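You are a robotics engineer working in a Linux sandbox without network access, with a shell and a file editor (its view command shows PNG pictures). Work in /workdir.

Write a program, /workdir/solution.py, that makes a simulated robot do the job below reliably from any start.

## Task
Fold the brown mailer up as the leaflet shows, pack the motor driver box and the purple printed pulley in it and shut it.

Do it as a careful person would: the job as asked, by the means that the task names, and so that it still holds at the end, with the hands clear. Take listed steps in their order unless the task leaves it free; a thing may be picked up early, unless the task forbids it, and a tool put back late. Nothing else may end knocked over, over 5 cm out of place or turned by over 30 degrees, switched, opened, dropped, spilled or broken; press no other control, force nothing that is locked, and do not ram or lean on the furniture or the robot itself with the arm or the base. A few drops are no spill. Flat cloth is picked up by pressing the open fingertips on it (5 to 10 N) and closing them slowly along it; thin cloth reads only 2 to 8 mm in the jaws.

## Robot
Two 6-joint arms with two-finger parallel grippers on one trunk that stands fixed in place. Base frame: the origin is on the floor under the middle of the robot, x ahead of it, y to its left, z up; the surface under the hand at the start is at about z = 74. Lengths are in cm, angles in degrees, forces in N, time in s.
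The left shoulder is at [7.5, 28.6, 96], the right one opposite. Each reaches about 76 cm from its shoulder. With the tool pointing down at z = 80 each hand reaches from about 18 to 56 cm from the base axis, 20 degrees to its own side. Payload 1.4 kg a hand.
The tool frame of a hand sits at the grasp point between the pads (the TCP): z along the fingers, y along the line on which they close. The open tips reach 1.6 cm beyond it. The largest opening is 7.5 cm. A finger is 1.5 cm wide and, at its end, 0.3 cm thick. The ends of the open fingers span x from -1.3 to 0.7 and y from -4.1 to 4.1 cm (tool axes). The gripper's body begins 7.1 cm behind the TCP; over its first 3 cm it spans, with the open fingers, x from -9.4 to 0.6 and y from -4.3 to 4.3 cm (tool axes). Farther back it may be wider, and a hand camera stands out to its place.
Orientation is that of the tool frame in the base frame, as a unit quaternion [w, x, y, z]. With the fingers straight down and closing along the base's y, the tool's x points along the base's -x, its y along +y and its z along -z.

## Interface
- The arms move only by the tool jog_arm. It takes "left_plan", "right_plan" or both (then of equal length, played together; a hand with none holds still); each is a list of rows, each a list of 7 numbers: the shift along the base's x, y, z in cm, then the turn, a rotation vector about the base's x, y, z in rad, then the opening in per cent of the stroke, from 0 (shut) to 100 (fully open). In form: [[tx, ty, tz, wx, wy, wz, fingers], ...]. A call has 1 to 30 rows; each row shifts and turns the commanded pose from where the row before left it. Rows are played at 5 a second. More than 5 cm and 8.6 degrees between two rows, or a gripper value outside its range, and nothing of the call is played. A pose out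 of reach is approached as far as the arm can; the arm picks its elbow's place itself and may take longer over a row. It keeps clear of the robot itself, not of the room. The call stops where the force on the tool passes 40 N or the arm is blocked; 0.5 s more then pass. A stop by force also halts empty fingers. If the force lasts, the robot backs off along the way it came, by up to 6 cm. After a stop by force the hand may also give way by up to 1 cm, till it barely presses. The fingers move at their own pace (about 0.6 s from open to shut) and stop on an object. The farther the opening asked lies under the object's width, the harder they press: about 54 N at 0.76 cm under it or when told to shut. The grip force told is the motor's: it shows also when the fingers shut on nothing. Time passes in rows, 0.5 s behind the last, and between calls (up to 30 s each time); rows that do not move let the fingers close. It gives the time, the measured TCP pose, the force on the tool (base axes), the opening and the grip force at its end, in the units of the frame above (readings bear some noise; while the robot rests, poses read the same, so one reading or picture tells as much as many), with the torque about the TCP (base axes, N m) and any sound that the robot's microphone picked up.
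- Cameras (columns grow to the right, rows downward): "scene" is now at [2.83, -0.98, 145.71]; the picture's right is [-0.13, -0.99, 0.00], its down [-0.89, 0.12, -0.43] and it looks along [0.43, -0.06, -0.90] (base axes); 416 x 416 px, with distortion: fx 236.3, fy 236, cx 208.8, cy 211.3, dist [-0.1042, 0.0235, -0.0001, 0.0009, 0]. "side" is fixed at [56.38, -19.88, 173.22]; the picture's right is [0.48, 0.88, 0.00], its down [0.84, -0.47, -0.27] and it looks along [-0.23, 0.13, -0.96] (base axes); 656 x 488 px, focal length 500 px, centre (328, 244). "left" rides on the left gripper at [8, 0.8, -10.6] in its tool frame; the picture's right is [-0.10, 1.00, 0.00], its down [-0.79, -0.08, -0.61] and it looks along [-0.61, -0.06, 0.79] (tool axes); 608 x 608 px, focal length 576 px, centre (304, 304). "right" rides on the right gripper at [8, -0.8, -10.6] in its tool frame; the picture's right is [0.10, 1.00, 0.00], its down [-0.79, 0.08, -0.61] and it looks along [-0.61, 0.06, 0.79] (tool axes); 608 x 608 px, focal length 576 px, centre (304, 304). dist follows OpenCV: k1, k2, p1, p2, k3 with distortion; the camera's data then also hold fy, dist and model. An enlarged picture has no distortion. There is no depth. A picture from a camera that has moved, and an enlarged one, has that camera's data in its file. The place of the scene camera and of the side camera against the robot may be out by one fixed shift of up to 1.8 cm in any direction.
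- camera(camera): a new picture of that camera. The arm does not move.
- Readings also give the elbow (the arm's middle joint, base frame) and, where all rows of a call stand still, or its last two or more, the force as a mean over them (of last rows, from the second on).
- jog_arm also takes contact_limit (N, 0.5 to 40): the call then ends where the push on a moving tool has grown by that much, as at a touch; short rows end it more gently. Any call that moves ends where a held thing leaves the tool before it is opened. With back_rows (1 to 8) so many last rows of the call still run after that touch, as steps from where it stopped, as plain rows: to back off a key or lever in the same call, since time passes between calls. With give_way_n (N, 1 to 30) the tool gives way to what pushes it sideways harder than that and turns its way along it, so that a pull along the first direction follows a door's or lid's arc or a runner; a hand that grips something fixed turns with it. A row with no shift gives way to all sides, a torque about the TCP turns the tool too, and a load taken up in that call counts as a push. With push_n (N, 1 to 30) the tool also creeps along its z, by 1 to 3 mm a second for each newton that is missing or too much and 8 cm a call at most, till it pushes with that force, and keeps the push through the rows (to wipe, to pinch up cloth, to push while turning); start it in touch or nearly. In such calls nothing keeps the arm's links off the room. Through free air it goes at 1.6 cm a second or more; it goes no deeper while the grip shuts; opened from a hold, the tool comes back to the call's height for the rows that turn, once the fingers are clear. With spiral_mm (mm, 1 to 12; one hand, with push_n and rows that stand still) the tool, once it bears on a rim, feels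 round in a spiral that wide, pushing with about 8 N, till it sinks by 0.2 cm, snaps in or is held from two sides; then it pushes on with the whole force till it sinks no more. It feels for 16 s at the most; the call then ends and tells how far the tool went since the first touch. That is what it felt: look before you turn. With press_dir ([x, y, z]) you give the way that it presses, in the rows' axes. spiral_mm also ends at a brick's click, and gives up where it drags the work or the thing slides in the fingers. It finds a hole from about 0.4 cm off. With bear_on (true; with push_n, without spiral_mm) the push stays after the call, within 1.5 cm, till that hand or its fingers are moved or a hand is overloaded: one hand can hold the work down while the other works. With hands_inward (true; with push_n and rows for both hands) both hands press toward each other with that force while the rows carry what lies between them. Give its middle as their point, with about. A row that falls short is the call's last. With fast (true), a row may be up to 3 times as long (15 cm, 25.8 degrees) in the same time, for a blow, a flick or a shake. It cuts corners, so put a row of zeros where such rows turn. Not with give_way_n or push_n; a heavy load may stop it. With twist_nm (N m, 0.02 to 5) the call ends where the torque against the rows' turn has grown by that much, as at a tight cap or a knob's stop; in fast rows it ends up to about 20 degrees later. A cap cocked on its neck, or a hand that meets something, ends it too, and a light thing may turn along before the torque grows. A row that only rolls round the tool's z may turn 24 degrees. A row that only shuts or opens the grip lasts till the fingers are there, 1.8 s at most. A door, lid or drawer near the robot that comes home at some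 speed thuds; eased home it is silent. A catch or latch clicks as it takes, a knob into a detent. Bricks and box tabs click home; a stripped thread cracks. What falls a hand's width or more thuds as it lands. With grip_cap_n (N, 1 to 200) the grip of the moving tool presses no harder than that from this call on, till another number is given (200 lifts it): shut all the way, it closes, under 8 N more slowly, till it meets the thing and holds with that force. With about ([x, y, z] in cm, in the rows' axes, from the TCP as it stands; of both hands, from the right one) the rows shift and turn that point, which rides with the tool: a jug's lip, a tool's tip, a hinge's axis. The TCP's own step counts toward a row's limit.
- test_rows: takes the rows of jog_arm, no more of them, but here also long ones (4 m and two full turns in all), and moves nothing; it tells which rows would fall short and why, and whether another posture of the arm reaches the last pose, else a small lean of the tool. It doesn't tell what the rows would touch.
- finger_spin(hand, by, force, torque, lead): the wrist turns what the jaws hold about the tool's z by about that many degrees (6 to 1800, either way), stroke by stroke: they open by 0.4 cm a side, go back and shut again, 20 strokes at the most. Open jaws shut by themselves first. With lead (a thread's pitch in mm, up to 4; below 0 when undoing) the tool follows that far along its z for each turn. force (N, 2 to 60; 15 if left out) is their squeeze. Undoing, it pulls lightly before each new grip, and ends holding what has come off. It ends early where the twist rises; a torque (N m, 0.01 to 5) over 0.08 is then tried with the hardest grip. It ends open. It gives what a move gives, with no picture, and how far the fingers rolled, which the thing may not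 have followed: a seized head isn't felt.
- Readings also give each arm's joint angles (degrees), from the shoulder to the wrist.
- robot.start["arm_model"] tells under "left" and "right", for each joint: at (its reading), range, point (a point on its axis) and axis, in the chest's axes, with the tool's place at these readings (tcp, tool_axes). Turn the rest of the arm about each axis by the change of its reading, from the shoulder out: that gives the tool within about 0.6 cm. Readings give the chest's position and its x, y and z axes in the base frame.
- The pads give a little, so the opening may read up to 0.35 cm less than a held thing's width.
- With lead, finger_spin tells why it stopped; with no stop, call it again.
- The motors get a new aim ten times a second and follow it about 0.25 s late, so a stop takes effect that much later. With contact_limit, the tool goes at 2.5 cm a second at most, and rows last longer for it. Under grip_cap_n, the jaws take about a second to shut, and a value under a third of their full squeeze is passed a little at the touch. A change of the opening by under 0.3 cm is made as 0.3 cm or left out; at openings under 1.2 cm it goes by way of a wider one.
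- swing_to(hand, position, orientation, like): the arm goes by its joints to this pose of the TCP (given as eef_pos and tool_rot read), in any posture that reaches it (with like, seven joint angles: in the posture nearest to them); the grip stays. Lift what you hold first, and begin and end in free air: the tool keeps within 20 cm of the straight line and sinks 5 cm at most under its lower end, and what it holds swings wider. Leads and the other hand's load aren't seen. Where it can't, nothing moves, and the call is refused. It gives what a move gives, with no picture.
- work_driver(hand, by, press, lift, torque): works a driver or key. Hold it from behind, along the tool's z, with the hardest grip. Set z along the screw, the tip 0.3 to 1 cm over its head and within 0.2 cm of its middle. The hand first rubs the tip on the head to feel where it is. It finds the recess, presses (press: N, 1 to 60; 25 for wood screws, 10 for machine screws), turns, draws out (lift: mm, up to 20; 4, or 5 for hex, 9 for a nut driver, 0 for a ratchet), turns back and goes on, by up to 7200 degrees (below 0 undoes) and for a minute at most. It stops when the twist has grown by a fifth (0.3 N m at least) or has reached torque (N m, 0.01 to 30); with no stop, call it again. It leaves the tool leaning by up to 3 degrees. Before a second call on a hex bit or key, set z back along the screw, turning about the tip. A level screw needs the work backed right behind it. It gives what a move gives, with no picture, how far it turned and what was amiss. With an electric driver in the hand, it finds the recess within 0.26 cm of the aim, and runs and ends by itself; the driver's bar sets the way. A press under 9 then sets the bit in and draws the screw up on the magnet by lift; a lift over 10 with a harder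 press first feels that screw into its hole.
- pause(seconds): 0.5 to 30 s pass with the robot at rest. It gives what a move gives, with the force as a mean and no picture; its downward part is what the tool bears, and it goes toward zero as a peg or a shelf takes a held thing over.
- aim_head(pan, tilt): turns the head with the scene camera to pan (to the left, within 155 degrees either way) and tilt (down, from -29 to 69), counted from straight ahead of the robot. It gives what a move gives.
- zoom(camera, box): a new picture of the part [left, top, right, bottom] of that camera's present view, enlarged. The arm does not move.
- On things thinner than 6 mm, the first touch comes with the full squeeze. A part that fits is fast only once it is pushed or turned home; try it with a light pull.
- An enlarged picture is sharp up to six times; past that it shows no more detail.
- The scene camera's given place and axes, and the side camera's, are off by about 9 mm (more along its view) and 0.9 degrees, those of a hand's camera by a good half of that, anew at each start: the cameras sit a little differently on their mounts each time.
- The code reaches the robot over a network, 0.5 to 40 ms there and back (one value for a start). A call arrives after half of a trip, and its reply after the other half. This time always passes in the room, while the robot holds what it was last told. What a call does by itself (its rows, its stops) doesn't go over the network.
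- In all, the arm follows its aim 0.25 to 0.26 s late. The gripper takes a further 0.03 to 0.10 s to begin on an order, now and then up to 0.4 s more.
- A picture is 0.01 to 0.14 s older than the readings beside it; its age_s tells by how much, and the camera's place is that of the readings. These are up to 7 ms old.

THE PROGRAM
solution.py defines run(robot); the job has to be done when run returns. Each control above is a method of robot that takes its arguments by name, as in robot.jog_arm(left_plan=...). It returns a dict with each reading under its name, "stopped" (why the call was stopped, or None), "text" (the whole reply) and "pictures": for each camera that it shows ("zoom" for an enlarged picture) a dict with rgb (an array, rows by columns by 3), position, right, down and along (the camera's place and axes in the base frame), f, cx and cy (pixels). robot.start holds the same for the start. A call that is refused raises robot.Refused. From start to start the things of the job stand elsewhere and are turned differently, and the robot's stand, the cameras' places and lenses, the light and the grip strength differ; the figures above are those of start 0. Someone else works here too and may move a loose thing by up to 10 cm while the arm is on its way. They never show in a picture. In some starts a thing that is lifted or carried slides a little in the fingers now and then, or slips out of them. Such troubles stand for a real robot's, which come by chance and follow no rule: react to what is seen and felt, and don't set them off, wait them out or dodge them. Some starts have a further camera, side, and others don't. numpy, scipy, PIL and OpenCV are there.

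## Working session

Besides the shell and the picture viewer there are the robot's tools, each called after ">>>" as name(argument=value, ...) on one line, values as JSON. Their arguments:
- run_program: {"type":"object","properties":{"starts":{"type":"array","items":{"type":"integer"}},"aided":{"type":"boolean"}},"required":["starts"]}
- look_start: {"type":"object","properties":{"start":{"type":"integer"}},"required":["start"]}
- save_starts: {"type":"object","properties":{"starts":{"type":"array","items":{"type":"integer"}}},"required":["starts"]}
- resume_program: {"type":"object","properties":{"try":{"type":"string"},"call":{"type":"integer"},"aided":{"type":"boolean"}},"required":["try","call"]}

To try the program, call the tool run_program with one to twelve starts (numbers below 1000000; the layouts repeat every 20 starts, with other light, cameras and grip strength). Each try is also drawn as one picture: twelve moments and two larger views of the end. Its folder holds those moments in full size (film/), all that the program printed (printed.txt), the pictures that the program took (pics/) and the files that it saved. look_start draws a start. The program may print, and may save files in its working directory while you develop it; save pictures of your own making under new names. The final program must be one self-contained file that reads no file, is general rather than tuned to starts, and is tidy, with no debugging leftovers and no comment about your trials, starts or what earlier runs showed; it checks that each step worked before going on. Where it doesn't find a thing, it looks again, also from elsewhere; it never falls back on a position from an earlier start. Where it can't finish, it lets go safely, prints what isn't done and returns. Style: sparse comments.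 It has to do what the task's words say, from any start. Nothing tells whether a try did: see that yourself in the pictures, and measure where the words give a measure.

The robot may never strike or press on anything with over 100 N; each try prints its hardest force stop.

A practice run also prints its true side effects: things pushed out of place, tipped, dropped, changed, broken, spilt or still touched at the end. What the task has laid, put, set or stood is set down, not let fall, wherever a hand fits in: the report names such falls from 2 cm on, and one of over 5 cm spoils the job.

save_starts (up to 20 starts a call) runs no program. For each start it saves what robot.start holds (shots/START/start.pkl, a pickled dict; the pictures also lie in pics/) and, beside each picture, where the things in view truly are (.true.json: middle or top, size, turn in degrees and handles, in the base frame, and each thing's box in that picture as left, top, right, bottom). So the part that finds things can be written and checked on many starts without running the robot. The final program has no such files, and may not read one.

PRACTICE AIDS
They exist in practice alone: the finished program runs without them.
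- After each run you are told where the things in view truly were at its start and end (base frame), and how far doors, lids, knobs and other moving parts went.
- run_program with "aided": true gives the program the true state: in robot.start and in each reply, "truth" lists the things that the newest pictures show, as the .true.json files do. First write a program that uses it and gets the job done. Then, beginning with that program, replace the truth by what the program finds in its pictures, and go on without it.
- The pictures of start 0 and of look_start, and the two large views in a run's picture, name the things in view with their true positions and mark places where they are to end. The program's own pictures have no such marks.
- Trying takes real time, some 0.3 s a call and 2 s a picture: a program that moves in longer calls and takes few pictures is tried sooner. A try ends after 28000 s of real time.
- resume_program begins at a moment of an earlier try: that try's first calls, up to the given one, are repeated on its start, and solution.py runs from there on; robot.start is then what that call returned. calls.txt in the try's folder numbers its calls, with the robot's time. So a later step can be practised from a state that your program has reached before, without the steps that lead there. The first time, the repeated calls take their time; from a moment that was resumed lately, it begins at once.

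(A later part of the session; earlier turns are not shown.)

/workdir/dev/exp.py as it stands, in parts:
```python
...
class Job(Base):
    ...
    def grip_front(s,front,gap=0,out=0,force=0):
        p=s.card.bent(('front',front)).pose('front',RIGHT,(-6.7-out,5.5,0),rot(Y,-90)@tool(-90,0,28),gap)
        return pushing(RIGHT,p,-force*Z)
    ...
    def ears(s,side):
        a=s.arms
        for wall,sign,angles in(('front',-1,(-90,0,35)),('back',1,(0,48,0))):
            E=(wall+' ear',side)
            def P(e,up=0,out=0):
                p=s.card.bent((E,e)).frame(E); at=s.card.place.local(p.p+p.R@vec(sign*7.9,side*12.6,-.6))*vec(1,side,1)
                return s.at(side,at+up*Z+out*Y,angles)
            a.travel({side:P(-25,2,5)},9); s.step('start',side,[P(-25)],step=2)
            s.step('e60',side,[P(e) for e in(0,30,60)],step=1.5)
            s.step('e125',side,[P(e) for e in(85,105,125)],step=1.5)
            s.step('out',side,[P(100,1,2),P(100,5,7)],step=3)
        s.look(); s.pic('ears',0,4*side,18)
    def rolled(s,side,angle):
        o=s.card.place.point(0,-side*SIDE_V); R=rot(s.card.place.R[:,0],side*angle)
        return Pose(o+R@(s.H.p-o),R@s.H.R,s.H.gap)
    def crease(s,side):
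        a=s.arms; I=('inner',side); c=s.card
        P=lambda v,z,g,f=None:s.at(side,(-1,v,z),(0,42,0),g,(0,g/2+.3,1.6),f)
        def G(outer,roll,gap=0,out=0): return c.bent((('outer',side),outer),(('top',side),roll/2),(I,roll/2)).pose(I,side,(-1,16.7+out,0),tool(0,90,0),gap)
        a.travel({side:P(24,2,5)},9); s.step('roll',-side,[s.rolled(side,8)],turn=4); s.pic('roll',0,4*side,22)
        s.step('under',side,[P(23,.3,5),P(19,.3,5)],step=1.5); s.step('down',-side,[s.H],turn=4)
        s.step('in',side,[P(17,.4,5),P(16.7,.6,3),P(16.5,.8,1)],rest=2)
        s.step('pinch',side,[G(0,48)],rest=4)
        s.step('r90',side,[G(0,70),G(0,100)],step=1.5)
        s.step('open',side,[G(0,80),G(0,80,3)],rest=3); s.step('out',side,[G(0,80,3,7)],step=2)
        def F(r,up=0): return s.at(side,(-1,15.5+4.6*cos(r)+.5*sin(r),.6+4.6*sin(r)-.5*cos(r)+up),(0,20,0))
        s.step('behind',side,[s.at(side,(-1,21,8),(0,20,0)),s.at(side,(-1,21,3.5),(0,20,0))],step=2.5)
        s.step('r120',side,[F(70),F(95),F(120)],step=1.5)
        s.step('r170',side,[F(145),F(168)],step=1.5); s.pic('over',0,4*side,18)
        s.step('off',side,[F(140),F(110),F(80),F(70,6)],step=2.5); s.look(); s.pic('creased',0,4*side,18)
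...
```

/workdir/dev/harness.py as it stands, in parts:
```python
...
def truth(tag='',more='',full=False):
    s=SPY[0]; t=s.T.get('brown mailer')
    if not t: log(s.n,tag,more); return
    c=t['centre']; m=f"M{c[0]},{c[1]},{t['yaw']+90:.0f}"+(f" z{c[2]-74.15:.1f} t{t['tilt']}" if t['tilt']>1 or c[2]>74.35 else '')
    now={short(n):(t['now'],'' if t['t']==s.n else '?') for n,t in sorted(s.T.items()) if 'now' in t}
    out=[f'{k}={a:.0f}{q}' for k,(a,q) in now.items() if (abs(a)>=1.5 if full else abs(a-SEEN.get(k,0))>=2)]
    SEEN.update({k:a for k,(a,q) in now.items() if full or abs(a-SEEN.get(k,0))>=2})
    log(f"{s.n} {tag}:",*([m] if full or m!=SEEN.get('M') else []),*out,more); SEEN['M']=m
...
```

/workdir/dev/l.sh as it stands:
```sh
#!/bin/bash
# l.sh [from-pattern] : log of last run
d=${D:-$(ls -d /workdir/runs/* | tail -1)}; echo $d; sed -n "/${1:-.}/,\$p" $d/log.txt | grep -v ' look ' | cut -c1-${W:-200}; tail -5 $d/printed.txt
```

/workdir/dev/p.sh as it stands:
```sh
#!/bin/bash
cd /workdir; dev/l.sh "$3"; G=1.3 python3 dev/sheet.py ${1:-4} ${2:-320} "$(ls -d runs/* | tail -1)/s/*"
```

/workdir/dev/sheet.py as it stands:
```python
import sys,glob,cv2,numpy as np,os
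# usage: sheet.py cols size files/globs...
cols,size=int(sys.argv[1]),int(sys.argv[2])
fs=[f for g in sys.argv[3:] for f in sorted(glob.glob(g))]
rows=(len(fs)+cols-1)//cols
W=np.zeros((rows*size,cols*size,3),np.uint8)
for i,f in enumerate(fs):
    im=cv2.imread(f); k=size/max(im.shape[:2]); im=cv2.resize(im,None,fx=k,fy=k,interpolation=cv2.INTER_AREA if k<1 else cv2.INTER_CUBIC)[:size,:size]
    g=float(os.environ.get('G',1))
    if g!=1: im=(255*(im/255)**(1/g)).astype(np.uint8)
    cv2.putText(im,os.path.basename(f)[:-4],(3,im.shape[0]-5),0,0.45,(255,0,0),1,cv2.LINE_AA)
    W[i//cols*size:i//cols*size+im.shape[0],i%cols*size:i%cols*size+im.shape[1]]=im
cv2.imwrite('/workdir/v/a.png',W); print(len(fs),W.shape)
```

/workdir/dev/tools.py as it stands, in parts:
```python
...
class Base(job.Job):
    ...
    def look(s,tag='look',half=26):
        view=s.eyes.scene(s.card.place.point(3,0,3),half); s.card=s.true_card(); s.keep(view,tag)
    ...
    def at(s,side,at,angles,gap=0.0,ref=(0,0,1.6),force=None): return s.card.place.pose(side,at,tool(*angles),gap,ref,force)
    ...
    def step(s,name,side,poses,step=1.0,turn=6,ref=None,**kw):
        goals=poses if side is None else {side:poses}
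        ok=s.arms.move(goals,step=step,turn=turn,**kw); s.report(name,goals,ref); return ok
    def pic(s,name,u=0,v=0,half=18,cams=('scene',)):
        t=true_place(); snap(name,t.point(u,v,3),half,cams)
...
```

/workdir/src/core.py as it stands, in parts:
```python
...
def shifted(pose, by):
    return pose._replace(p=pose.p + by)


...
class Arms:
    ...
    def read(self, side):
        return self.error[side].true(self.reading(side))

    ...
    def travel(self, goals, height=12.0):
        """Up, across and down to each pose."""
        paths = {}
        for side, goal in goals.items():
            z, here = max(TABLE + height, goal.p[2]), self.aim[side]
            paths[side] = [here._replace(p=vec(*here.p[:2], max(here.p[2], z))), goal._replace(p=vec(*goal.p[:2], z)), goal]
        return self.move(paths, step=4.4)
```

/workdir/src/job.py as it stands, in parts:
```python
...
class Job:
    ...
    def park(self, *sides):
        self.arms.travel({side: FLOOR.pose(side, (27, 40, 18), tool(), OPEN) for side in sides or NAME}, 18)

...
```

```bash
cd /workdir; dev/p.sh 4 330
```

```text
/workdir/runs/038_start8
resumed after front 122
125 in: M31.0,0.6,0 back=66 front=64 Lwing=-11? Rwing=37 | r -5.8,-5.5,1.5 e-0.1,0.0,0.1 F-0,0,1 w7.5 j35 
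126 pinch: M31.2,0.5,0 back=64 front=76 | r -5.9,-5.6,1.3 e0.0,-0.2,-0.1 F2,0,0 w0.2 j33 f+/front*@3 f+/Rfear0.3@5 f-/front0.2@3
127 press: M31.2,0.5,-1 | r -5.9,-5.7,1.2 e1.4,1.5,1.3 F-3,-3,10 w0.2 j33 f+/front*@3 f+/Rfear0.1@5 f-/front0.2@4 f-/Rfear0.2@6
129 =take: M31.2,0.5,-1 back=64 front=76 Lwing=-11? Rwing=37 
CK take call 129 clock 173 real 10
131 start: | l -8.9,11.8,2.2 e-0.8,-0.2,0.1 F0,1,2 w0.0 j22 
132 e60: M31.3,0.5,-1 Lfe=35 | l -5.5,11.9,2.9 e-2.0,0.5,-0.4 F-2,3,1 w0.0 j34 f+/Lfear*@1 f-/Lfear*@2
133 e125: Lfe=118 | l -3.6,7.9,3.1 e-0.7,0.5,-0.3 F-0,3,2 w0.0 j38 f+/Lfear*@1 f-/Lfear*@1
134 out: M31.2,0.5,-1 Lfe=58 | l -3.3,15.9,8.0 e-0.8,-0.1,-0.5 F-0,-1,-3 w0.0 j39 
136 start: M31.3,0.5,-1 Lbe=2 | l 7.9,12.1,1.6 e-0.4,0.1,0.1 F-0,0,2 w0.0 j39 f-/Lbear*@3
137 e60: M31.2,0.5,-1 z0.3 t4 back=71 front=79 Lbe=49 | l 3.9,11.4,3.4 e-0.1,0.1,-0.3 F3,2,-2 w0.0 j39 f+/Lbear*@0 f-/Lbear*@1
138 e125: M31.6,0.1,-3 back=73 front=76 Lbe=91 | l 2.5,8.8,3.5 e-0.3,0.9,-0.4 F-1,4,1 w0.0 j41 f+/Lbear*@0 f-/Lbear*@1 f-/Lwing0.2@7 body/Lwing*@9
139 out: Lbe=44 | l 1.3,16.2,8.7 e-0.9,-0.2,-0.4 F1,-1,-1 w0.0 j39 
142 =ears1: M31.6,0.1,-3 back=73? front=76 Lbe=44 Lfe=58 Lwing=-11 Rwing=37? 
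CK ears1 call 142 clock 193 real 35
144 roll: M31.2,0.3,0 z0.5 t3 back=65 | r -6.0,-5.6,1.5 e1.3,1.4,1.3 F-1,4,6 w0.2 j26 f+/front*@2 f+/Rfear*@5 f-/front0.1@2 f-/Rfear0.2@5
146 under: M31.3,0.0,-1 z0.3 t2 | l -0.4,18.0,1.8 e-0.3,0.9,-0.4 F2,8,2 w5.0 j46 f+/T-0.1 f+/Linner*@1
147 down: M31.4,0.0,-2 Linner=3 Louter=6 Ltop=4 | r -6.0,-5.6,1.2 e1.3,1.3,1.3 F-1,-7,12 w0.2 j32 f+/front*@2 f+/Rfear0.2@6 f-/front0.3@4 f-/Rfear0.3@6
148 in: M31.6,-0.5,-4 Linner=27 Louter=-0 Ltop=10 | l -1.0,17.8,1.5 e0.2,1.3,0.2 F-2,8,8 w0.9 j48 f+/Linner*@3 f-/Linner0.1@0
149 pinch: Linner=40 Ltop=6 | l -1.1,17.3,2.0 e0.2,0.4,0.9 F-2,6,8 w0.2 j45 f+/Linner*@2 f-/Linner0.1@2
150 r90: Linner=95 Ltop=2 | l -1.1,15.2,2.7 e0.1,-0.7,1.3 F-1,1,9 w0.2 j51 f+/Linner*@1 f-/Linner0.2@2
151 open: M31.6,-0.4,-3 Linner=59 | l -1.7,16.3,1.6 e-0.7,-0.1,0.3 F-1,0,1 w3.0 j54 f+/Linner*@3
152 out: Linner=46 | l -1.8,17.4,8.0 e-0.8,-0.1,-0.3 F-1,-0,-2 w3.0 j46 
153 behind: | l -1.6,21.2,3.6 e-0.6,-0.2,0.1 F0,1,2 w0.0 j54 
154 r120: Linner=95 Louter=4 Ltop=9 | l -2.0,14.4,4.8 e-1.0,0.3,-0.0 F-2,2,2 w0.0 j54 f+/Linner*@0 f-/Linner*@1
155 r170: back=50 Lbe=55 Linner=127 Louter=-0 Ltop=5 | l -1.9,12.8,3.4 e-0.9,1.2,1.4 F-2,8,13 w0.0 j54 f+/Linner*@0 f-/Linner*@0
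157 off: Lbe=44 Linner=63 Ltop=1 | l -1.9,17.8,10.4 e-0.9,-0.2,-0.3 F-1,-1,-2 w0.0 j43 
160 =crease1: M31.6,-0.4,-3 back=50 front=76 Lbe=44 Lfe=58 Linner=63 Lwing=-11? Rwing=37? 
CK crease1 call 160 clock 215 real 44
161 roll: M31.2,-0.1,-1 z0.5 t3 | r -5.8,-5.7,1.4 e1.4,1.1,1.2 F-1,1,9 w0.2 j26 f+/front*@3 f+/Rfear*@5 f-/front*@2 f-/Rfear0.1@5 | l -0.2,18.9,7.7 e-0.8,-0.3,-0.1 F-4,-3,2 w7.5 j40 
162 under: M31.2,-0.2,-1 z0.4 t3 | l -0.2,11.9,2.9 e-0.6,0.5,-0.4 F2,2,-1 w7.5 j40 f+/T-0.1 f+/Louter*@0 f+/Ltop*@1 f+/Linner*@3
163 down: M31.2,-0.2,-1 Louter=11 | r -6.0,-5.6,1.2 e1.3,1.1,1.3 F-2,-8,11 w0.2 j32 f+/front*@3 f+/Rfear0.3@5 f-/front0.2@4 f-/Rfear0.3@6
164 o50: M31.3,-0.2,-1 Louter=26 | l -0.2,11.0,4.4 e-0.4,1.6,-1.2 F4,9,-1 w7.5 j44 f+/Louter*@1 f+/Ltop*@2 f+/Linner*@2
165 o90: M31.3,-0.3,-1 Lbe=57 Lfe=74 Louter=48 | l -0.6,8.4,5.1 e-0.7,1.4,-1.6 F-0,4,-2 w7.5 j45 f+/Louter*@2 f+/Ltop*@3 f+/Linner*@4
167 v100: Louter=50 | l -0.7,8.1,3.3 e-0.8,0.8,-0.9 F1,3,-2 w5.6 j50 f+/Lfear0.1@0 f+/Louter*@2 f+/Ltop*@5 f+/Linner*@5
168 v140: M31.4,-0.3,-2 Lbe=70 Lfe=81 Louter=63 | l -0.9,8.1,2.6 e-0.8,0.3,-0.4 F-2,2,-0 w4.6 j58 f+/Louter*@1 f+/Ltop*@4 f+/Linner*@5 f-/Linner0.2@8
170 v170: Linner=70 Louter=65 Ltop=7 | l -0.9,8.8,1.8 e-0.7,0.2,0.1 F-0,2,2 w4.6 j55 f+/Louter*@3 f+/Ltop*@4 f+/Linner*@5 f-/Linner0.2@7
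171 shut: Linner=75 | l -0.8,9.1,1.6 e-0.7,0.2,0.1 F0,2,1 w4.6 j52 f+/Louter*@3 f+/Ltop*@4 f+/Linner*@5 f-/Linner0.2@7
173 open: | l -0.8,9.1,1.6 e-0.7,0.2,0.1 F0,2,2 w4.6 j52 f+/Louter*@3 f+/Ltop*@4 f+/Linner*@5 f-/Linner0.2@7
175 =lock1: M31.4,-0.3,-2 back=49 front=76 Lbe=72 Lfe=81 Linner=75 Lwing=-11? Louter=65 Ltop=7 Rwing=37? 
CK lock1 call 175 clock 232 real 34
7 (660, 1320, 3)
```

View /workdir/v/a.png

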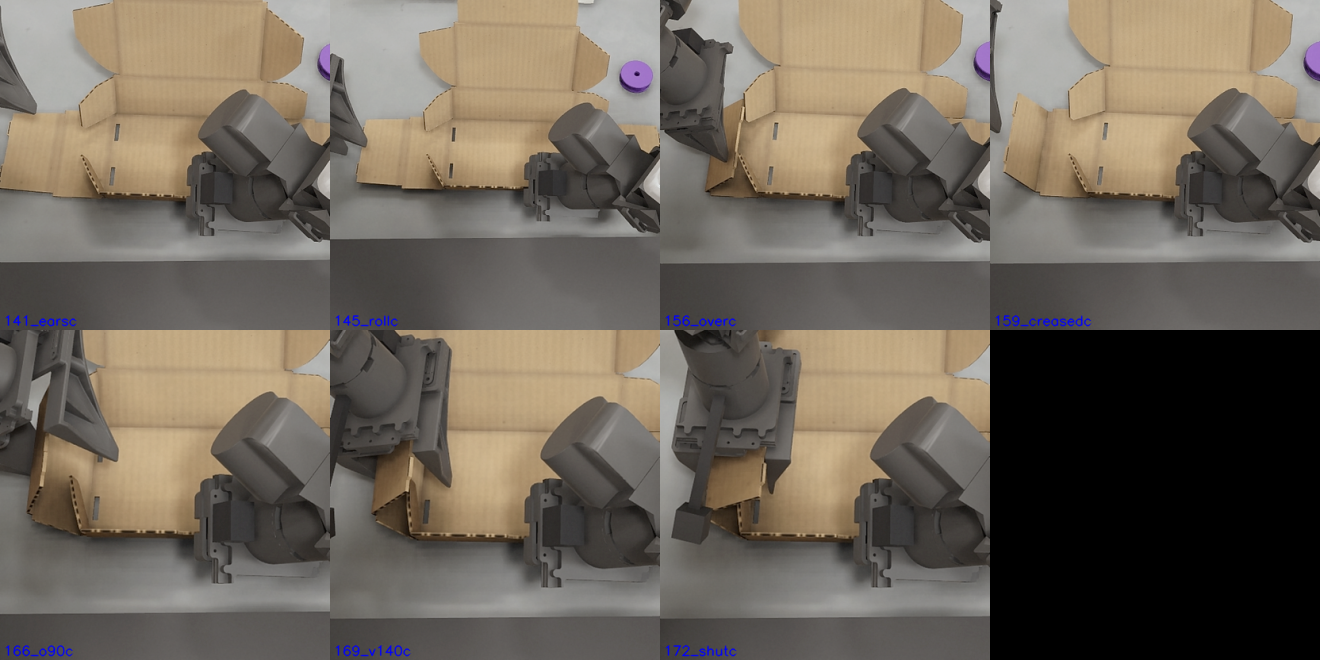

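```bash
cd /workdir
python3 - <<'E'
s=open('dev/exp.py').read()
i=s.index("    def crease(s,side):")
s=s[:i]+'''    def raise_(s,side):
        a=s.arms; c=s.card
        def P(v,z,tilt,g,f=None): return s.at(side,(-1.5,v,z),(0,tilt,5),g,(0,-g/2,1.6),f)
        a.travel({side:P(24,2,52,0)},9); s.step('roll',-side,[shifted(s.rolled(side,12),.8*Z)],turn=4); s.pic('roll',0,4*side,22)
        s.step('under',side,[P(23.5,.5,52,0),P(19,.5,52,0)],step=1.5); s.step('down',-side,[s.H],turn=4)
        O=lambda t,tilt,r=9.8:P(SIDE_V+r*cos(t)+.5*sin(t),.14+r*sin(t)-.5*cos(t),tilt,0)
        s.step('o40',side,[O(20,55),O(40,50)],step=1.5)
        s.step('o65',side,[O(52,45),O(65,38)],step=1.5)
        s.H=s.grip_front(93,force=6); s.step('upright',-side,[s.H],turn=4)
        s.step('o90',side,[O(78,30),O(90,20)],step=1.2); s.look(); s.pic('o90',0,4*side,14)
    def lock(s,side):
        a=s.arms
        def P(v,z,tilt,g,f=None): return s.at(side,(-1.5,v,z),(0,tilt,5),g,(0,-g/2,1.6),f)
        s.step('r30',side,[P(8.6,10,15,0),P(7,9.6,10,0)],step=.8)
        s.step('r60',side,[P(5.6,8.5,5,3)],step=.8)
        s.step('r90',side,[P(4.9,6.5,0,5.6)],step=.8); s.pic('r90',0,4*side,14)
        s.step('r120',side,[P(5.4,4.2,0,5)],step=.8)
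        s.step('r150',side,[P(6.6,2.5,0,3.4)],step=.8,rest=2); s.pic('r150',0,4*side,14)
        s.step('r170',side,[P(7.9,1.7,0,1.9)],step=.8,rest=2)
        s.step('shut',side,[P(9,1.5,0,0)],rest=5); s.pic('shut',0,4*side,14)
        s.step('open',side,[P(7,1.5,0,4)],rest=3); s.step('out',side,[P(7,10,0,4)],step=2); s.park(side); s.look(); s.pic('end',0,4*side,14,('scene','side'))
STAGES=['calibrate','wing','back','carry','over','front','take',('ears',LEFT),('raise_',LEFT),('lock',LEFT)]
'''
s=s.replace("for e in(85,105,125)","for e in(85,105,125,145)").replace("s.step('start',side,[P(-25)],step=2)","s.step('start',side,[P(-30)],step=2)")
open('dev/exp.py','w').write(s)
E
```

```text
(no output)
```

>>> resume_program(try="runs/038_start8", call=129, aided=true)

```text
start 8: the program ran to its end; ended at 223 s after 42 calls; force stops 0; side effects: post box front is still touched; picture: runs/039_start8/film.png
truly, at the start (base frame, cm): brown mailer middle [32.0, 5.8, 74.1], turned -90.0 degrees; motor driver box middle [43.2, 34.7, 74.9], turned -47.0 degrees; brown mailer inside top [32.4, 5.8, 74.3], turned -90.0 degrees; purple printed pulley middle [44.1, -18.9, 74.8], turned 173.0 degrees; brown mailer right front ear middle [23.7, -5.5, 74.1], turned to -0.0 degrees (shut 90.0, open 0.0); brown mailer right outer wall middle [31.9, -6.5, 74.1], turned to -0.0 degrees (shut 90.0, open 0.0); brown mailer right wall top middle [31.9, -9.8, 74.1], turned to 0.0 degrees (shut 90.0, open 0.0); brown mailer right inner wall middle [31.9, -13.0, 74.1], turned to 0.0 degrees (shut 90.0, open 0.0); brown mailer front wall middle [23.7, 5.9, 74.1], turned to 0.0 degrees (shut 90.0, open 0.0); brown mailer right back ear middle [40.1, -5.6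, 74.1], turned to 0.0 degrees (shut 90.0, open 0.0); brown mailer back wall middle [40.4, 5.7, 74.1], turned to -0.0 degrees (shut 90.0, open 0.0); brown mailer right lid wing middle [48.5, -4.7, 74.1], turned to 0.0 degrees (shut 90.0, open 0.0); brown mailer left front ear middle [23.9, 17.2, 74.1], turned to -0.0 degrees (shut 90.0, open 0.0); brown mailer left outer wall middle [32.1, 18.1, 74.1], turned to -0.0 degrees (shut 90.0, open 0.0); brown mailer lid middle [48.6, 5.7, 74.1], turned to -0.0 degrees (shut 90.0, open 0.0); brown mailer left back ear middle [40.3, 17.1, 74.1], turned to 0.0 degrees (shut 90.0, open 0.0)
truly, at the end (base frame, cm): brown mailer middle [31.7, 0.7, 74.2], turned -92.0 degrees; motor driver box middle [43.2, 34.7, 74.9], turned -47.0 degrees; brown mailer inside top [32.1, 0.7, 74.4], turned -92.0 degrees; purple printed pulley middle [44.1, -18.9, 74.8], turned 173.0 degrees; brown mailer right front ear middle [26.1, -10.6, 77.0], turned to 0.3 degrees (shut 90.0, open 0.0); brown mailer front wall middle [26.4, 0.8, 77.2], turned to 91.9 degrees (shut 90.0, open 0.0); brown mailer right outer wall middle [31.4, -11.6, 74.2], turned to 0.8 degrees (shut 90.0, open 0.0); brown mailer right wall top middle [31.3, -14.9, 74.2], turned to 1.3 degrees (shut 90.0, open 0.0); brown mailer right back ear middle [38.4, -10.9, 76.4], turned to -1.2 degrees (shut 90.0, open 0.0); brown mailer right inner wall middle [31.2, -18.1, 74.3], turned to 0.1 degrees (shut 90.0, open 0.0); brown mailer back wall middle [38.7, 0.5, 76.7], turned to 56.4 degrees (shut 90.0, open 0.0); brown mailer left front ear middle [29.0, 9.8, 77.0], turned to 87.8 degrees (shut 90.0, open 0.0); brown mailer right lid wing middle [42.0, -9.6, 84.2], turned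 to 37.2 degrees (shut 90.0, open 0.0); brown mailer left outer wall middle [32.0, 12.0, 76.5], turned to 47.9 degrees (shut 90.0, open 0.0); brown mailer lid middle [43.3, 0.3, 83.4], turned to -0.0 degrees (shut 90.0, open 0.0); brown mailer left inner wall middle [32.0, 12.3, 81.5], turned to 60.3 degrees (shut 90.0, open 0.0)
truly, parts that move: brown mailer right front ear turns from 90 (shut) to 0 (open) degrees: -0 at the start, -0 to 0.4 on the way, 0.3 at the end; brown mailer right outer wall turns from 90 (shut) to 0 (open) degrees: -0 at the start, -0 to 2.6 on the way, 0.8 at the end; brown mailer right wall top turns from 90 (shut) to 0 (open) degrees: 0 at the start, 0 to 5.4 on the way, 1.3 at the end; brown mailer right inner wall turns from 90 (shut) to 0 (open) degrees: 0 at the start, 0 to 0.1 on the way, 0.1 at the end; brown mailer front wall turns from 90 (shut) to 0 (open) degrees: 0 at the start, 0 to 92.7 on the way, 91.9 at the end; brown mailer right back ear turns from 90 (shut) to 0 (open) degrees: 0 at the start, -1.2 to 0 on the way, -1.2 at the end; brown mailer back wall turns from 90 (shut) to 0 (open) degrees: -0 at the start, -0 to 74.5 on the way, 56.4 at the end; brown mailer right lid wing turns from 90 (shut) to 0 (open) degrees: 0 at the start, 0 to 37.3 on the way, 37.2 at the end
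```

```bash
cd /workdir; dev/p.sh 4 330
```

```text
/workdir/runs/039_start8
nearest checkpoint 0.10000000000000853
resumed after take 129
131 start: M31.2,0.5,-1 back=64 front=76 Lwing=-11? Rwing=37? | l -9.2,11.7,2.1 e-0.9,-0.1,0.0 F-0,1,1 w0.0 j21 
132 e60: Lfe=35 | l -5.4,11.8,2.9 e-2.0,0.5,-0.4 F-3,4,2 w0.0 j34 f+/Lfear*@1 f-/Lfear*@2
133 e125: Lfe=143 | l -4.0,6.6,3.1 e-0.4,0.3,-0.1 F0,2,-3 w0.0 j37 f+/Lfear*@0 f-/Lfear*@1
134 out: Lfe=72 | l -3.3,15.8,8.0 e-0.8,-0.1,-0.5 F-3,0,-1 w0.0 j38 
136 start: | l 8.1,11.8,1.5 e-0.5,-0.0,0.1 F0,1,1 w0.0 j39 f-/Lbear0.1@3
137 e60: M31.2,0.5,-1 z0.3 t4 back=71 front=80 Lbe=47 | l 4.0,11.5,3.2 e0.0,0.2,-0.4 F6,2,-4 w0.0 j39 f+/Lbear*@0 f-/Lbear*@1
138 e125: M31.8,-0.2,-4 back=74 front=76 Lbe=98 Lwing=-16 | l 3.0,8.3,3.3 e-0.2,1.1,-0.3 F-2,6,3 w0.0 j41 f+/Lbear*@0 f-/Lbear*@1 f-/Lwing*@7 body/Lwing*@9
139 out: M31.8,0.0,-4 Lbe=48 Lwing=-11 | l 0.9,16.4,8.6 e-0.9,-0.1,-0.4 F-1,-1,-2 w0.0 j39 
142 =ears1: M31.8,0.0,-4 back=74? front=75 Lbe=48 Lfe=72 Lwing=-11 Rwing=37? 
CK ears1 call 142 clock 194 real 31
144 roll: M31.1,0.3,0 z1.8 t8 back=65 Rtop=5 | r -5.9,-5.9,2.3 e1.3,1.2,1.2 F-1,4,4 w0.2 j23 f+/front*@3 f+/Rfear*@5 f-/front*@2 f-/Rfear*@5
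146 under: | l -0.2,18.8,0.2 e-0.7,0.1,-0.3 F1,2,-0 w0.0 j35 f+/T-0.0 f+/Linner*@0 f-/T+0.2 f-/Linner*@0
147 down: M31.1,0.5,-1 Linner=7 Louter=11 Ltop=7 Rtop=1 | r -6.0,-5.6,1.2 e1.1,1.7,1.3 F-1,-6,7 w0.2 j32 f+/front*@2 f+/Rfear0.1@6 f-/front0.3@4 f-/Rfear0.3@6
148 o40: back=61 Louter=33 | l -0.5,16.8,5.6 e-0.7,0.0,-0.5 F4,1,-3 w0.0 j37 f+/Linner0.2@0 f-/Linner*@1
149 o65: Lbe=66 Lfe=78 Louter=56 | l -0.6,13.8,8.3 e-0.6,0.3,-0.6 F1,2,-4 w0.0 j49 f+/Linner*@0 f-/Linner*@1
150 upright: M31.4,0.5,-2 back=53 front=93 Lfe=88 | r -5.5,-5.7,1.2 e0.6,1.5,1.1 F-1,-0,5 w0.2 j46 f+/front*@3 f+/Rfear0.1@6 f-/front*@3 f-/Rfear0.1@6
151 o90: Lbe=84 Louter=82 | l -1.5,9.8,9.7 e-0.8,0.4,-0.2 F-3,3,0 w0.0 j55 f+/Linner*@0 f-/Linner*@1
154 =raise_1: M31.4,0.5,-2 back=52 front=93 Lbe=84 Lfe=89 Linner=6 Lwing=-11? Louter=82 Ltop=7 Rwing=37? 
CK raise_1 call 154 clock 206 real 23
155 r30: Lbe=91 Linner=12 Louter=90 Ltop=14 | l -2.0,7.6,9.6 e-0.5,0.6,0.0 F2,0,1 w0.0 j50 f+/Linner*@0 f-/Linner*@1
156 r60: Lbe=94 Linner=15 Ltop=38 | l -2.1,7.4,8.7 e-0.6,0.3,0.4 F-3,4,1 w3.0 j49 f-/Linner*@0
157 r90: Linner=38 Ltop=43 | l -2.0,7.2,7.2 e-0.5,-0.4,0.7 F-0,-0,4 w5.6 j50 f-/Linner*@0
159 r120: Linner=74 Ltop=29 | l -1.9,7.1,5.7 e-0.4,-0.7,1.5 F-1,2,7 w5.1 j53 f+/Louter0.2@0 f+/Ltop0.3@0 f-/Linner0.1@0
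160 r150: Lbe=91 Lfe=94 Linner=95 Ltop=18 | l -1.9,7.2,5.4 e-0.4,-1.0,2.8 F0,2,17 w3.5 j54 f+/Lfear*@0 f+/Louter*@0 f+/Ltop*@1 f+/Linner*@1 f-/Linner0.1@0
162 r170: back=54 Lfe=92 Linner=108 Ltop=9 | l -1.8,7.6,5.3 e-0.4,-1.1,3.6 F0,3,24 w2.8 j55 f+/Lfear*@0 f+/Louter*@0 f+/Ltop*@1 f+/Linner*@1 f-/Linner0.1@0
163 shut: M31.4,0.4,-2 Linner=112 | l -1.9,7.8,5.4 e-0.4,-1.2,3.8 F-1,3,26 w2.5 j55 f+/Lfear*@0 f+/Louter*@0 f+/Ltop*@1 f+/Linner*@1 f-/Linner0.1@-0
165 open: M31.5,0.4,-2 Lfe=90 Linner=107 Ltop=17 | l -1.4,7.2,4.0 e0.1,-1.7,2.5 F2,-2,15 w4.2 j59 f+/Lfear0.1@0 f+/Louter*@1 f+/Ltop*@2 f+/Linner0.3@3 f-/Linner0.1@0
   !! 166 219.2 stopped in row 4 (left hand): the held thing left the tool; the commanded pose is now the measured one ['stopped in row 4 (left hand): the held thing left the tool; the commanded pose 
166 out: M31.7,0.7,-2 back=56 Lbe=76 Linner=76 Louter=69 Ltop=24 | l -2.8,8.4,7.5 e0.0,0.0,0.0 F-0,0,0 w3.9 j48 f-/Linner0.1@-0
171 =lock1: M31.7,0.7,-2 back=56 front=92 Lbe=76? Lfe=88 Linner=60 Lwing=-11? Louter=48 Ltop=24? Rwing=37 
CK lock1 call 171 clock 223 real 37
8 (660, 1320, 3)
```

View /workdir/v/a.png

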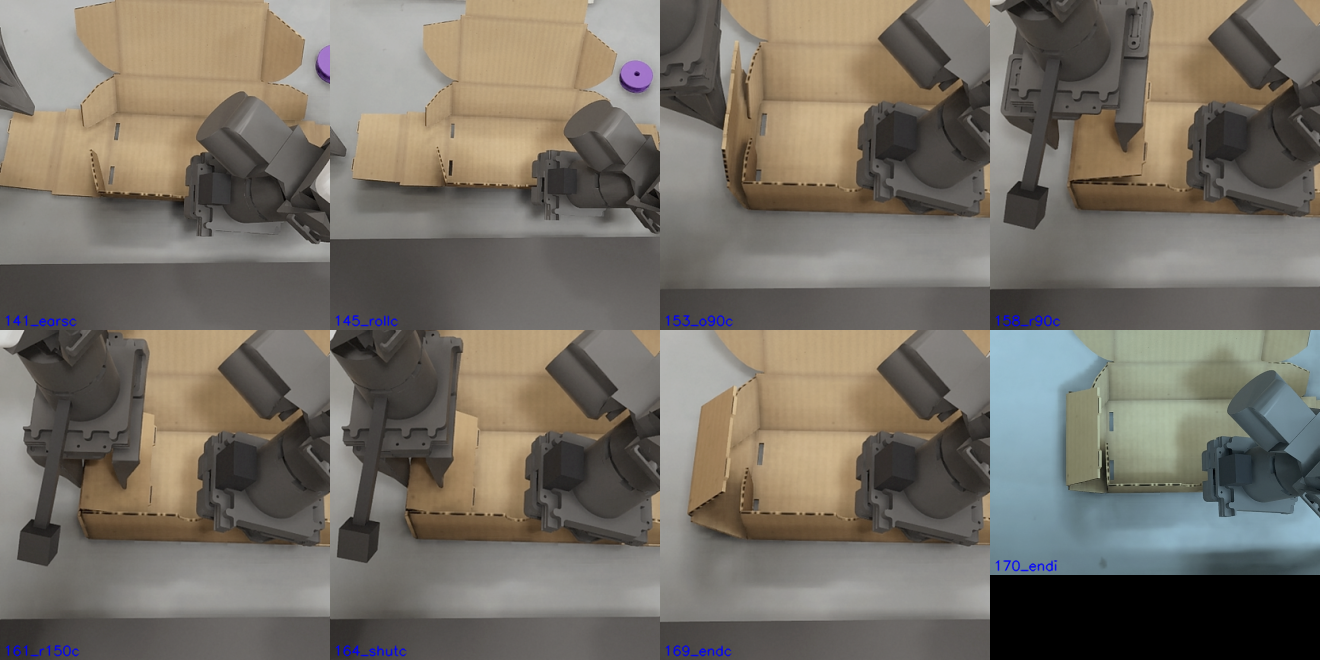

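```bash
cd /workdir
python3 - <<'E'
s=open('dev/exp.py').read()
i=s.index("STAGES=")
s=s[:i]+'''    def creep(s):
        a=s.arms
        for _ in range(2): s.robot.pause(seconds=30)
        s.step('ease',RIGHT,[s.grip_front(92)]); s.step('open',RIGHT,[s.grip_front(88,OPEN)],rest=4); s.look(); truth('now',full=True)
        s.robot.pause(seconds=20); s.look(); truth('later',full=True)
STAGES=['calibrate','wing','back','carry','over','front','take',('ears',LEFT),('raise_',LEFT),('lock',LEFT),'creep']
'''
open('dev/exp.py','w').write(s)
E
```

```text
(no output)
```

>>> resume_program(try="runs/039_start8", call=171, aided=true)

```text
start 8: the program ran to its end; ended at 308 s after 8 calls; force stops 0; side effects: none; picture: runs/040_start8/film.png
truly, at the start (base frame, cm): brown mailer middle [32.0, 5.8, 74.1], turned -90.0 degrees; motor driver box middle [43.2, 34.7, 74.9], turned -47.0 degrees; brown mailer inside top [32.4, 5.8, 74.3], turned -90.0 degrees; purple printed pulley middle [44.1, -18.9, 74.8], turned 173.0 degrees; brown mailer right front ear middle [23.7, -5.5, 74.1], turned to -0.0 degrees (shut 90.0, open 0.0); brown mailer right outer wall middle [31.9, -6.5, 74.1], turned to -0.0 degrees (shut 90.0, open 0.0); brown mailer right wall top middle [31.9, -9.8, 74.1], turned to 0.0 degrees (shut 90.0, open 0.0); brown mailer right inner wall middle [31.9, -13.0, 74.1], turned to 0.0 degrees (shut 90.0, open 0.0); brown mailer front wall middle [23.7, 5.9, 74.1], turned to 0.0 degrees (shut 90.0, open 0.0); brown mailer right back ear middle [40.1, -5.6, 74.1], turned to 0.0 degrees (shut 90.0, open 0.0); brown mailer back wall middle [40.4, 5.7, 74.1], turned to -0.0 degrees (shut 90.0, open 0.0); brown mailer right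 lid wing middle [48.5, -4.7, 74.1], turned to 0.0 degrees (shut 90.0, open 0.0); brown mailer left front ear middle [23.9, 17.2, 74.1], turned to -0.0 degrees (shut 90.0, open 0.0); brown mailer left outer wall middle [32.1, 18.1, 74.1], turned to -0.0 degrees (shut 90.0, open 0.0); brown mailer lid middle [48.6, 5.7, 74.1], turned to -0.0 degrees (shut 90.0, open 0.0); brown mailer left back ear middle [40.3, 17.1, 74.1], turned to 0.0 degrees (shut 90.0, open 0.0)
truly, at the end (base frame, cm): brown mailer middle [32.7, 2.0, 74.1], turned -91.0 degrees; motor driver box middle [43.2, 34.7, 74.9], turned -47.0 degrees; brown mailer inside top [33.1, 2.0, 74.3], turned -91.0 degrees; purple printed pulley middle [44.1, -18.9, 74.8], turned 173.0 degrees; brown mailer right front ear middle [25.9, -9.3, 76.7], turned to 0.3 degrees (shut 90.0, open 0.0); brown mailer front wall middle [26.0, 2.0, 76.8], turned to 64.2 degrees (shut 90.0, open 0.0); brown mailer right outer wall middle [32.5, -10.3, 74.2], turned to 0.7 degrees (shut 90.0, open 0.0); brown mailer right wall top middle [32.5, -13.6, 74.2], turned to 1.2 degrees (shut 90.0, open 0.0); brown mailer right back ear middle [39.5, -9.5, 76.5], turned to -1.1 degrees (shut 90.0, open 0.0); brown mailer back wall middle [39.7, 1.9, 76.6], turned to 56.5 degrees (shut 90.0, open 0.0); brown mailer right inner wall middle [32.4, -16.8, 74.4], turned to 0.1 degrees (shut 90.0, open 0.0); brown mailer left front ear middle [28.2, 11.8, 77.7], turned to 71.7 degrees (shut 90.0, open 0.0); brown mailer right lid wing middle [43.0, -8.1, 84.2], turned to 37.2 degrees (shut 90.0, open 0.0); brown mailer left outer wall middle [32.8, 13.3, 76.3], turned to 46.5 degrees (shut 90.0, open 0.0); brown mailer lid middle [44.2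, 1.8, 83.4], turned to -0.1 degrees (shut 90.0, open 0.0); brown mailer left inner wall middle [32.8, 13.8, 81.4], turned to 60.1 degrees (shut 90.0, open 0.0)
truly, parts that move: brown mailer right front ear turns from 90 (shut) to 0 (open) degrees: -0 at the start, -0 to 0.4 on the way, 0.3 at the end; brown mailer right outer wall turns from 90 (shut) to 0 (open) degrees: -0 at the start, -0 to 2.6 on the way, 0.7 at the end; brown mailer right wall top turns from 90 (shut) to 0 (open) degrees: 0 at the start, 0 to 5.4 on the way, 1.2 at the end; brown mailer right inner wall turns from 90 (shut) to 0 (open) degrees: 0 at the start, 0 to 0.1 on the way, 0.1 at the end; brown mailer front wall turns from 90 (shut) to 0 (open) degrees: 0 at the start, 0 to 92.7 on the way, 64.2 at the end; brown mailer right back ear turns from 90 (shut) to 0 (open) degrees: 0 at the start, -1.2 to 0 on the way, -1.1 at the end; brown mailer back wall turns from 90 (shut) to 0 (open) degrees: -0 at the start, -0 to 74.5 on the way, 56.5 at the end; brown mailer right lid wing turns from 90 (shut) to 0 (open) degrees: 0 at the start, 0 to 37.3 on the way, 37.2 at the end
```

```bash
cd /workdir; dev/l.sh
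```

```text
/workdir/runs/040_start8
nearest checkpoint 0.10000000000000853
resumed after lock1 171
174 ease: M32.6,1.9,-1 z0.8 t5 back=56 front=86 Lbe=76? Lfe=82 Linner=60 Lwing=-11? Louter=47 Ltop=24? Rwing=37 | r -5.6,-5.6,2.3 e0.7,1.0,0.8 F-1,-1,-0 w0.2 j48 f+/front*@1 f-/front*@2
175 open: M32.7,2.0,-1 front=64 Lfe=72 | r -5.6,-5.2,2.5 e0.9,1.4,1.0 F1,0,-1 w7.5 j45 
176 now: M32.7,2.0,-1 back=56 front=64 Lbe=76? Lfe=72 Linner=60 Lwing=-11? Louter=46 Ltop=24? Rwing=37 
178 later: M32.7,2.0,-1 back=56 front=64 Lbe=76? Lfe=72 Linner=60 Lwing=-11? Louter=46 Ltop=24? Rwing=37 
179 =creep: M32.7,2.0,-1 back=56 front=64 Lbe=76? Lfe=72 Linner=60 Lwing=-11? Louter=46 Ltop=24? Rwing=37 
CK creep call 179 clock 308 real 87
```

```bash
cd /workdir
python3 - <<'E'
s=open('dev/exp.py').read()
i=s.index("    def lock(s,side):")
s=s[:i]+'''    def inner(s,side,v,z,tilt,g,f=None): return s.at(side,(-1.5,v,z),(0,tilt,5),g,(0,-g/2,1.6),f)
    def half(s,side):
        a=s.arms; P=lambda *x:s.inner(side,*x)
        s.H=s.grip_front(88,force=6); s.step('88',-side,[s.H],turn=4)
        s.step('r30',side,[P(8.6,10,20,1),P(6.8,9.8,20,5.2)],step=.8)
        s.step('r60',side,[P(5.2,8.5,20,5.2)],step=.8)
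        s.step('r95',side,[P(4.7,6.6,20,5.3),P(4.9,5.6,20,5.1)],step=.8,rest=2); s.pic('r95',0,4*side,14)
        p=a.read(-side)._replace(gap=5); s.step('letgo',-side,[p],rest=3); s.step('up',-side,[shifted(p,-7*p.R[:,2])],step=2); s.look()
        def B(t,v=7.3): return s.at(-side,(WALL_U+4.3*cos(t)+.8*sin(t),v,max(4.3*sin(t)-.8*cos(t),1.2)),(0,50,0))
        s.step('round',-side,[s.at(-side,(0,20,12),(0,50,0)),s.at(-side,(12,18,4),(0,50,0)),s.at(-side,(12,8,1.5),(0,50,0))],step=3,turn=7)
        s.step('b70',-side,[B(50),B(70)],step=1)
        s.step('b95',-side,[B(85),B(97)],step=1,rest=2); s.look(); s.pic('upright',0,0,16)
    def lock(s,side):
        a=s.arms; P=lambda *x:s.inner(side,*x)
        s.step('r120',side,[P(5.4,4.0,15,4.4)],step=.8,rest=2)
        s.step('r150',side,[P(6.6,2.5,8,3.1)],step=.8,rest=2); s.pic('r150',0,4*side,14)
        s.step('r170',side,[P(7.9,1.7,0,1.9)],step=.8,rest=2)
        s.step('shut',side,[P(9,1.5,0,0)],rest=5); s.pic('shut',0,4*side,14)
        s.step('down',side,[P(9,1.5,0,0,(0,0,-20))],rest=3); s.step('ease',side,[P(9,1.5,0,0)],rest=1)
        s.step('open',side,[P(7,1.5,0,4)],rest=3); s.look(); s.pic('end',0,4*side,14,('scene','side'))
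STAGES=['calibrate','wing','back','carry','over','front','take',('ears',LEFT),('raise_',LEFT),('half',LEFT),('lock',LEFT)]
'''
open('dev/exp.py','w').write(s)
E
```

```text
(no output)
```

>>> resume_program(try="runs/039_start8", call=154, aided=true)

```text
start 8: the program ran to its end; ended at 236 s after 27 calls; force stops 0; side effects: post box left inner is still touched; picture: runs/041_start8/film.png
truly, at the start (base frame, cm): brown mailer middle [32.0, 5.8, 74.1], turned -90.0 degrees; motor driver box middle [43.2, 34.7, 74.9], turned -47.0 degrees; brown mailer inside top [32.4, 5.8, 74.3], turned -90.0 degrees; purple printed pulley middle [44.1, -18.9, 74.8], turned 173.0 degrees; brown mailer right front ear middle [23.7, -5.5, 74.1], turned to -0.0 degrees (shut 90.0, open 0.0); brown mailer right outer wall middle [31.9, -6.5, 74.1], turned to -0.0 degrees (shut 90.0, open 0.0); brown mailer right wall top middle [31.9, -9.8, 74.1], turned to 0.0 degrees (shut 90.0, open 0.0); brown mailer right inner wall middle [31.9, -13.0, 74.1], turned to 0.0 degrees (shut 90.0, open 0.0); brown mailer front wall middle [23.7, 5.9, 74.1], turned to 0.0 degrees (shut 90.0, open 0.0); brown mailer right back ear middle [40.1, -5.6, 74.1], turned to 0.0 degrees (shut 90.0, open 0.0); brown mailer back wall middle [40.4, 5.7, 74.1], turned to -0.0 degrees (shut 90.0, open 0.0); brown mailer right lid wing middle [48.5, -4.7, 74.1], turned to 0.0 degrees (shut 90.0, open 0.0); brown mailer left front ear middle [23.9, 17.2, 74.1], turned to -0.0 degrees (shut 90.0, open 0.0); brown mailer left outer wall middle [32.1, 18.1, 74.1], turned to -0.0 degrees (shut 90.0, open 0.0); brown mailer lid middle [48.6, 5.7, 74.1], turned to -0.0 degrees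 (shut 90.0, open 0.0); brown mailer left back ear middle [40.3, 17.1, 74.1], turned to 0.0 degrees (shut 90.0, open 0.0)
truly, at the end (base frame, cm): brown mailer middle [30.0, 0.0, 74.1], turned -99.0 degrees; motor driver box middle [43.2, 34.7, 74.9], turned -47.0 degrees; brown mailer inside top [30.4, -0.1, 74.3], turned -99.0 degrees; purple printed pulley middle [44.1, -18.9, 74.8], turned 173.0 degrees; brown mailer left inner wall middle [31.1, 7.1, 78.4], turned to 107.8 degrees (shut 90.0, open 0.0); brown mailer left outer wall middle [31.5, 9.2, 77.1], turned to 89.1 degrees (shut 90.0, open 0.0); brown mailer left front ear middle [27.1, 9.6, 77.7], turned to 89.2 degrees (shut 90.0, open 0.0); brown mailer left wall top middle [31.5, 9.1, 80.4], turned to 32.9 degrees (shut 90.0, open 0.0); brown mailer right back ear middle [34.5, -12.3, 76.8], turned to -0.2 degrees (shut 90.0, open 0.0); brown mailer left back ear middle [35.5, 8.2, 77.6], turned to 89.1 degrees (shut 90.0, open 0.0); brown mailer right lid wing middle [36.2, -11.1, 85.2], turned to 37.3 degrees (shut 90.0, open 0.0); brown mailer back wall middle [36.3, -1.0, 77.0], turned to 70.9 degrees (shut 90.0, open 0.0); brown mailer front wall middle [23.5, 1.0, 76.8], turned to 66.0 degrees (shut 90.0, open 0.0); brown mailer lid middle [39.0, -1.5, 84.7], turned to -0.1 degrees (shut 90.0, open 0.0); brown mailer right outer wall middle [28.1, -12.2, 74.2], turned to 0.0 degrees (shut 90.0, open 0.0); brown mailer right wall top middle [27.6, -15.4, 74.2], turned to 0.9 degrees (shut 90.0, open 0.0)
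truly, parts that move: brown mailer right front ear turns from 90 (shut) to 0 (open) degrees: -0 at the start, -0 to 0.4 on the way, 0.3 at the end; brown mailer right outer wall turns from 90 (shut) to 0 (open) degrees: -0 at the start, -0 to 2.6 on the way, 0 at the end; brown mailer right wall top turns from 90 (shut) to 0 (open) degrees: 0 at the start, 0 to 5.4 on the way, 0.9 at the end; brown mailer right inner wall turns from 90 (shut) to 0 (open) degrees: 0 at the start, 0 to 0.1 on the way, 0.1 at the end; brown mailer front wall turns from 90 (shut) to 0 (open) degrees: 0 at the start, 0 to 92.7 on the way, 66 at the end; brown mailer right back ear turns from 90 (shut) to 0 (open) degrees: 0 at the start, -1.2 to 0 on the way, -0.2 at the end; brown mailer back wall turns from 90 (shut) to 0 (open) degrees: -0 at the start, -0 to 74.5 on the way, 70.9 at the end; brown mailer right lid wing turns from 90 (shut) to 0 (open) degrees: 0 at the start, 0 to 44.7 on the way, 37.3 at the end
```

```bash
cd /workdir; dev/p.sh 3 400
```

```text
/workdir/runs/041_start8
nearest checkpoint 0.10000000000000053
resumed after raise_1 154
155 88: M31.4,0.5,-2 back=52 front=90 Lbe=84 Lfe=89 Linner=6 Lwing=-11? Louter=82 Ltop=7 Rwing=37? | r -5.6,-5.6,1.2 e1.0,1.4,1.1 F-3,-3,9 w0.2 j43 f+/front*@3 f+/Rfear0.2@6 f-/front0.2@3 f-/Rfear0.2@
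156 r30: Lbe=92 Linner=14 Louter=90 Ltop=18 | l -2.1,9.4,9.1 e-0.6,0.2,0.1 F2,1,2 w5.2 j51 f-/Linner*@0
157 r60: Lbe=95 Ltop=41 | l -2.1,7.9,7.8 e-0.6,0.3,0.2 F-2,6,2 w5.2 j52 f-/Linner*@0
158 r95: Linner=58 Ltop=36 | l -2.0,7.1,5.4 e-0.5,-0.1,0.7 F0,1,4 w5.2 j50 f+/Louter0.1@0 f-/Linner*@0
160 letgo: M31.4,0.4,-2 front=80 | r -5.7,-5.7,1.2 e-0.1,-0.1,-0.1 F-1,-1,0 w5.0 j43 
161 up: | r -5.8,-9.0,7.1 e-0.1,-0.1,-0.3 F1,2,-2 w5.0 j42 
163 round: front=78 | r 12.1,-8.0,1.8 e0.1,0.0,0.3 F-0,0,1 w0.0 j39 
164 b70: M30.8,0.1,-6 z0.3 t2 front=69 Lfe=92 Rwing=45 | r 9.3,-7.0,3.3 e0.6,-0.6,-0.5 F3,-1,-1 w0.0 j41 f+/back*@2 f+/Rbear*@3 f-/back*@2 f-/lid*@2 f-/Rbear0.2@2 f-/Rwing*@5 body/Rwing*@9
165 b95: M30.3,0.5,-8 back=69 front=67 Lbe=89 Lfe=89 Linner=60 Rwing=37 | r 7.9,-7.1,3.9 e0.3,-0.6,-0.5 F2,-2,-1 w0.0 j41 f+/back*@2 f+/Rbear*@3 f-/back*@2 f-/lid*@2 f-/Rbear0.1@2 f-/Rwing*@3 body/Rwi
168 =half1: M30.3,0.5,-8 back=69 front=67 Lbe=89 Lfe=89 Linner=60 Lwing=-11? Louter=88 Ltop=37 Rwing=37 
CK half1 call 168 clock 224 real 25
169 r120: M30.2,0.2,-8 Linner=76 Ltop=47 | l -1.6,7.2,3.9 e-0.2,-0.6,0.5 F-1,-1,2 w4.4 j52 f+/Lfear*@0 f+/Louter*@1 f-/Linner0.2@0
170 r150: M30.0,-0.1,-9 Linner=100 Ltop=41 | l -1.6,7.7,3.6 e-0.2,-0.9,1.3 F-2,2,8 w3.0 j55 f+/Lfear*@0 f+/Louter*@1 f+/Ltop0.2@3 f-/Linner0.3@0
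172 r170: Linner=110 Ltop=37 | l -1.6,7.9,3.7 e-0.2,-1.4,1.9 F-1,3,12 w2.4 j59 f+/Lfear*@1 f+/Louter*@1 f+/Ltop*@3 f+/Linner0.2@3 f-/Linner0.2@0
173 shut: | l -1.6,7.9,3.7 e-0.2,-1.6,2.1 F-2,2,13 w2.4 j58 f+/Lfear*@1 f+/Louter*@1 f+/Ltop*@3 f+/Linner0.2@3 f-/Linner0.3@0
175 down: | l -2.0,8.1,3.3 e1.8,-2.8,4.8 F-2,3,32 w2.4 j58 f+/Lfear0.1@0 f+/Louter*@1 f+/Ltop0.1@3 f-/Linner*@0
176 ease: M30.0,-0.2,-9 | l -1.6,8.0,3.7 e-0.2,-1.6,2.1 F-0,3,14 w2.4 j59 f+/Lfear*@0 f+/Louter*@1 f+/Ltop*@3 f+/Linner0.3@3 f-/Linner0.2@0
177 open: M30.0,0.0,-9 Ltop=33 | l -1.4,7.6,2.9 e0.0,-1.8,1.4 F-0,0,6 w4.0 j58 f+/Louter0.1@0 f-/Linner0.2@0
181 =lock1: M30.0,0.0,-9 back=71 front=66 Lbe=89 Lfe=89 Linner=108 Lwing=-11? Louter=89 Ltop=33 Rwing=37 
CK lock1 call 181 clock 236 real 19
6 (800, 1200, 3)
```

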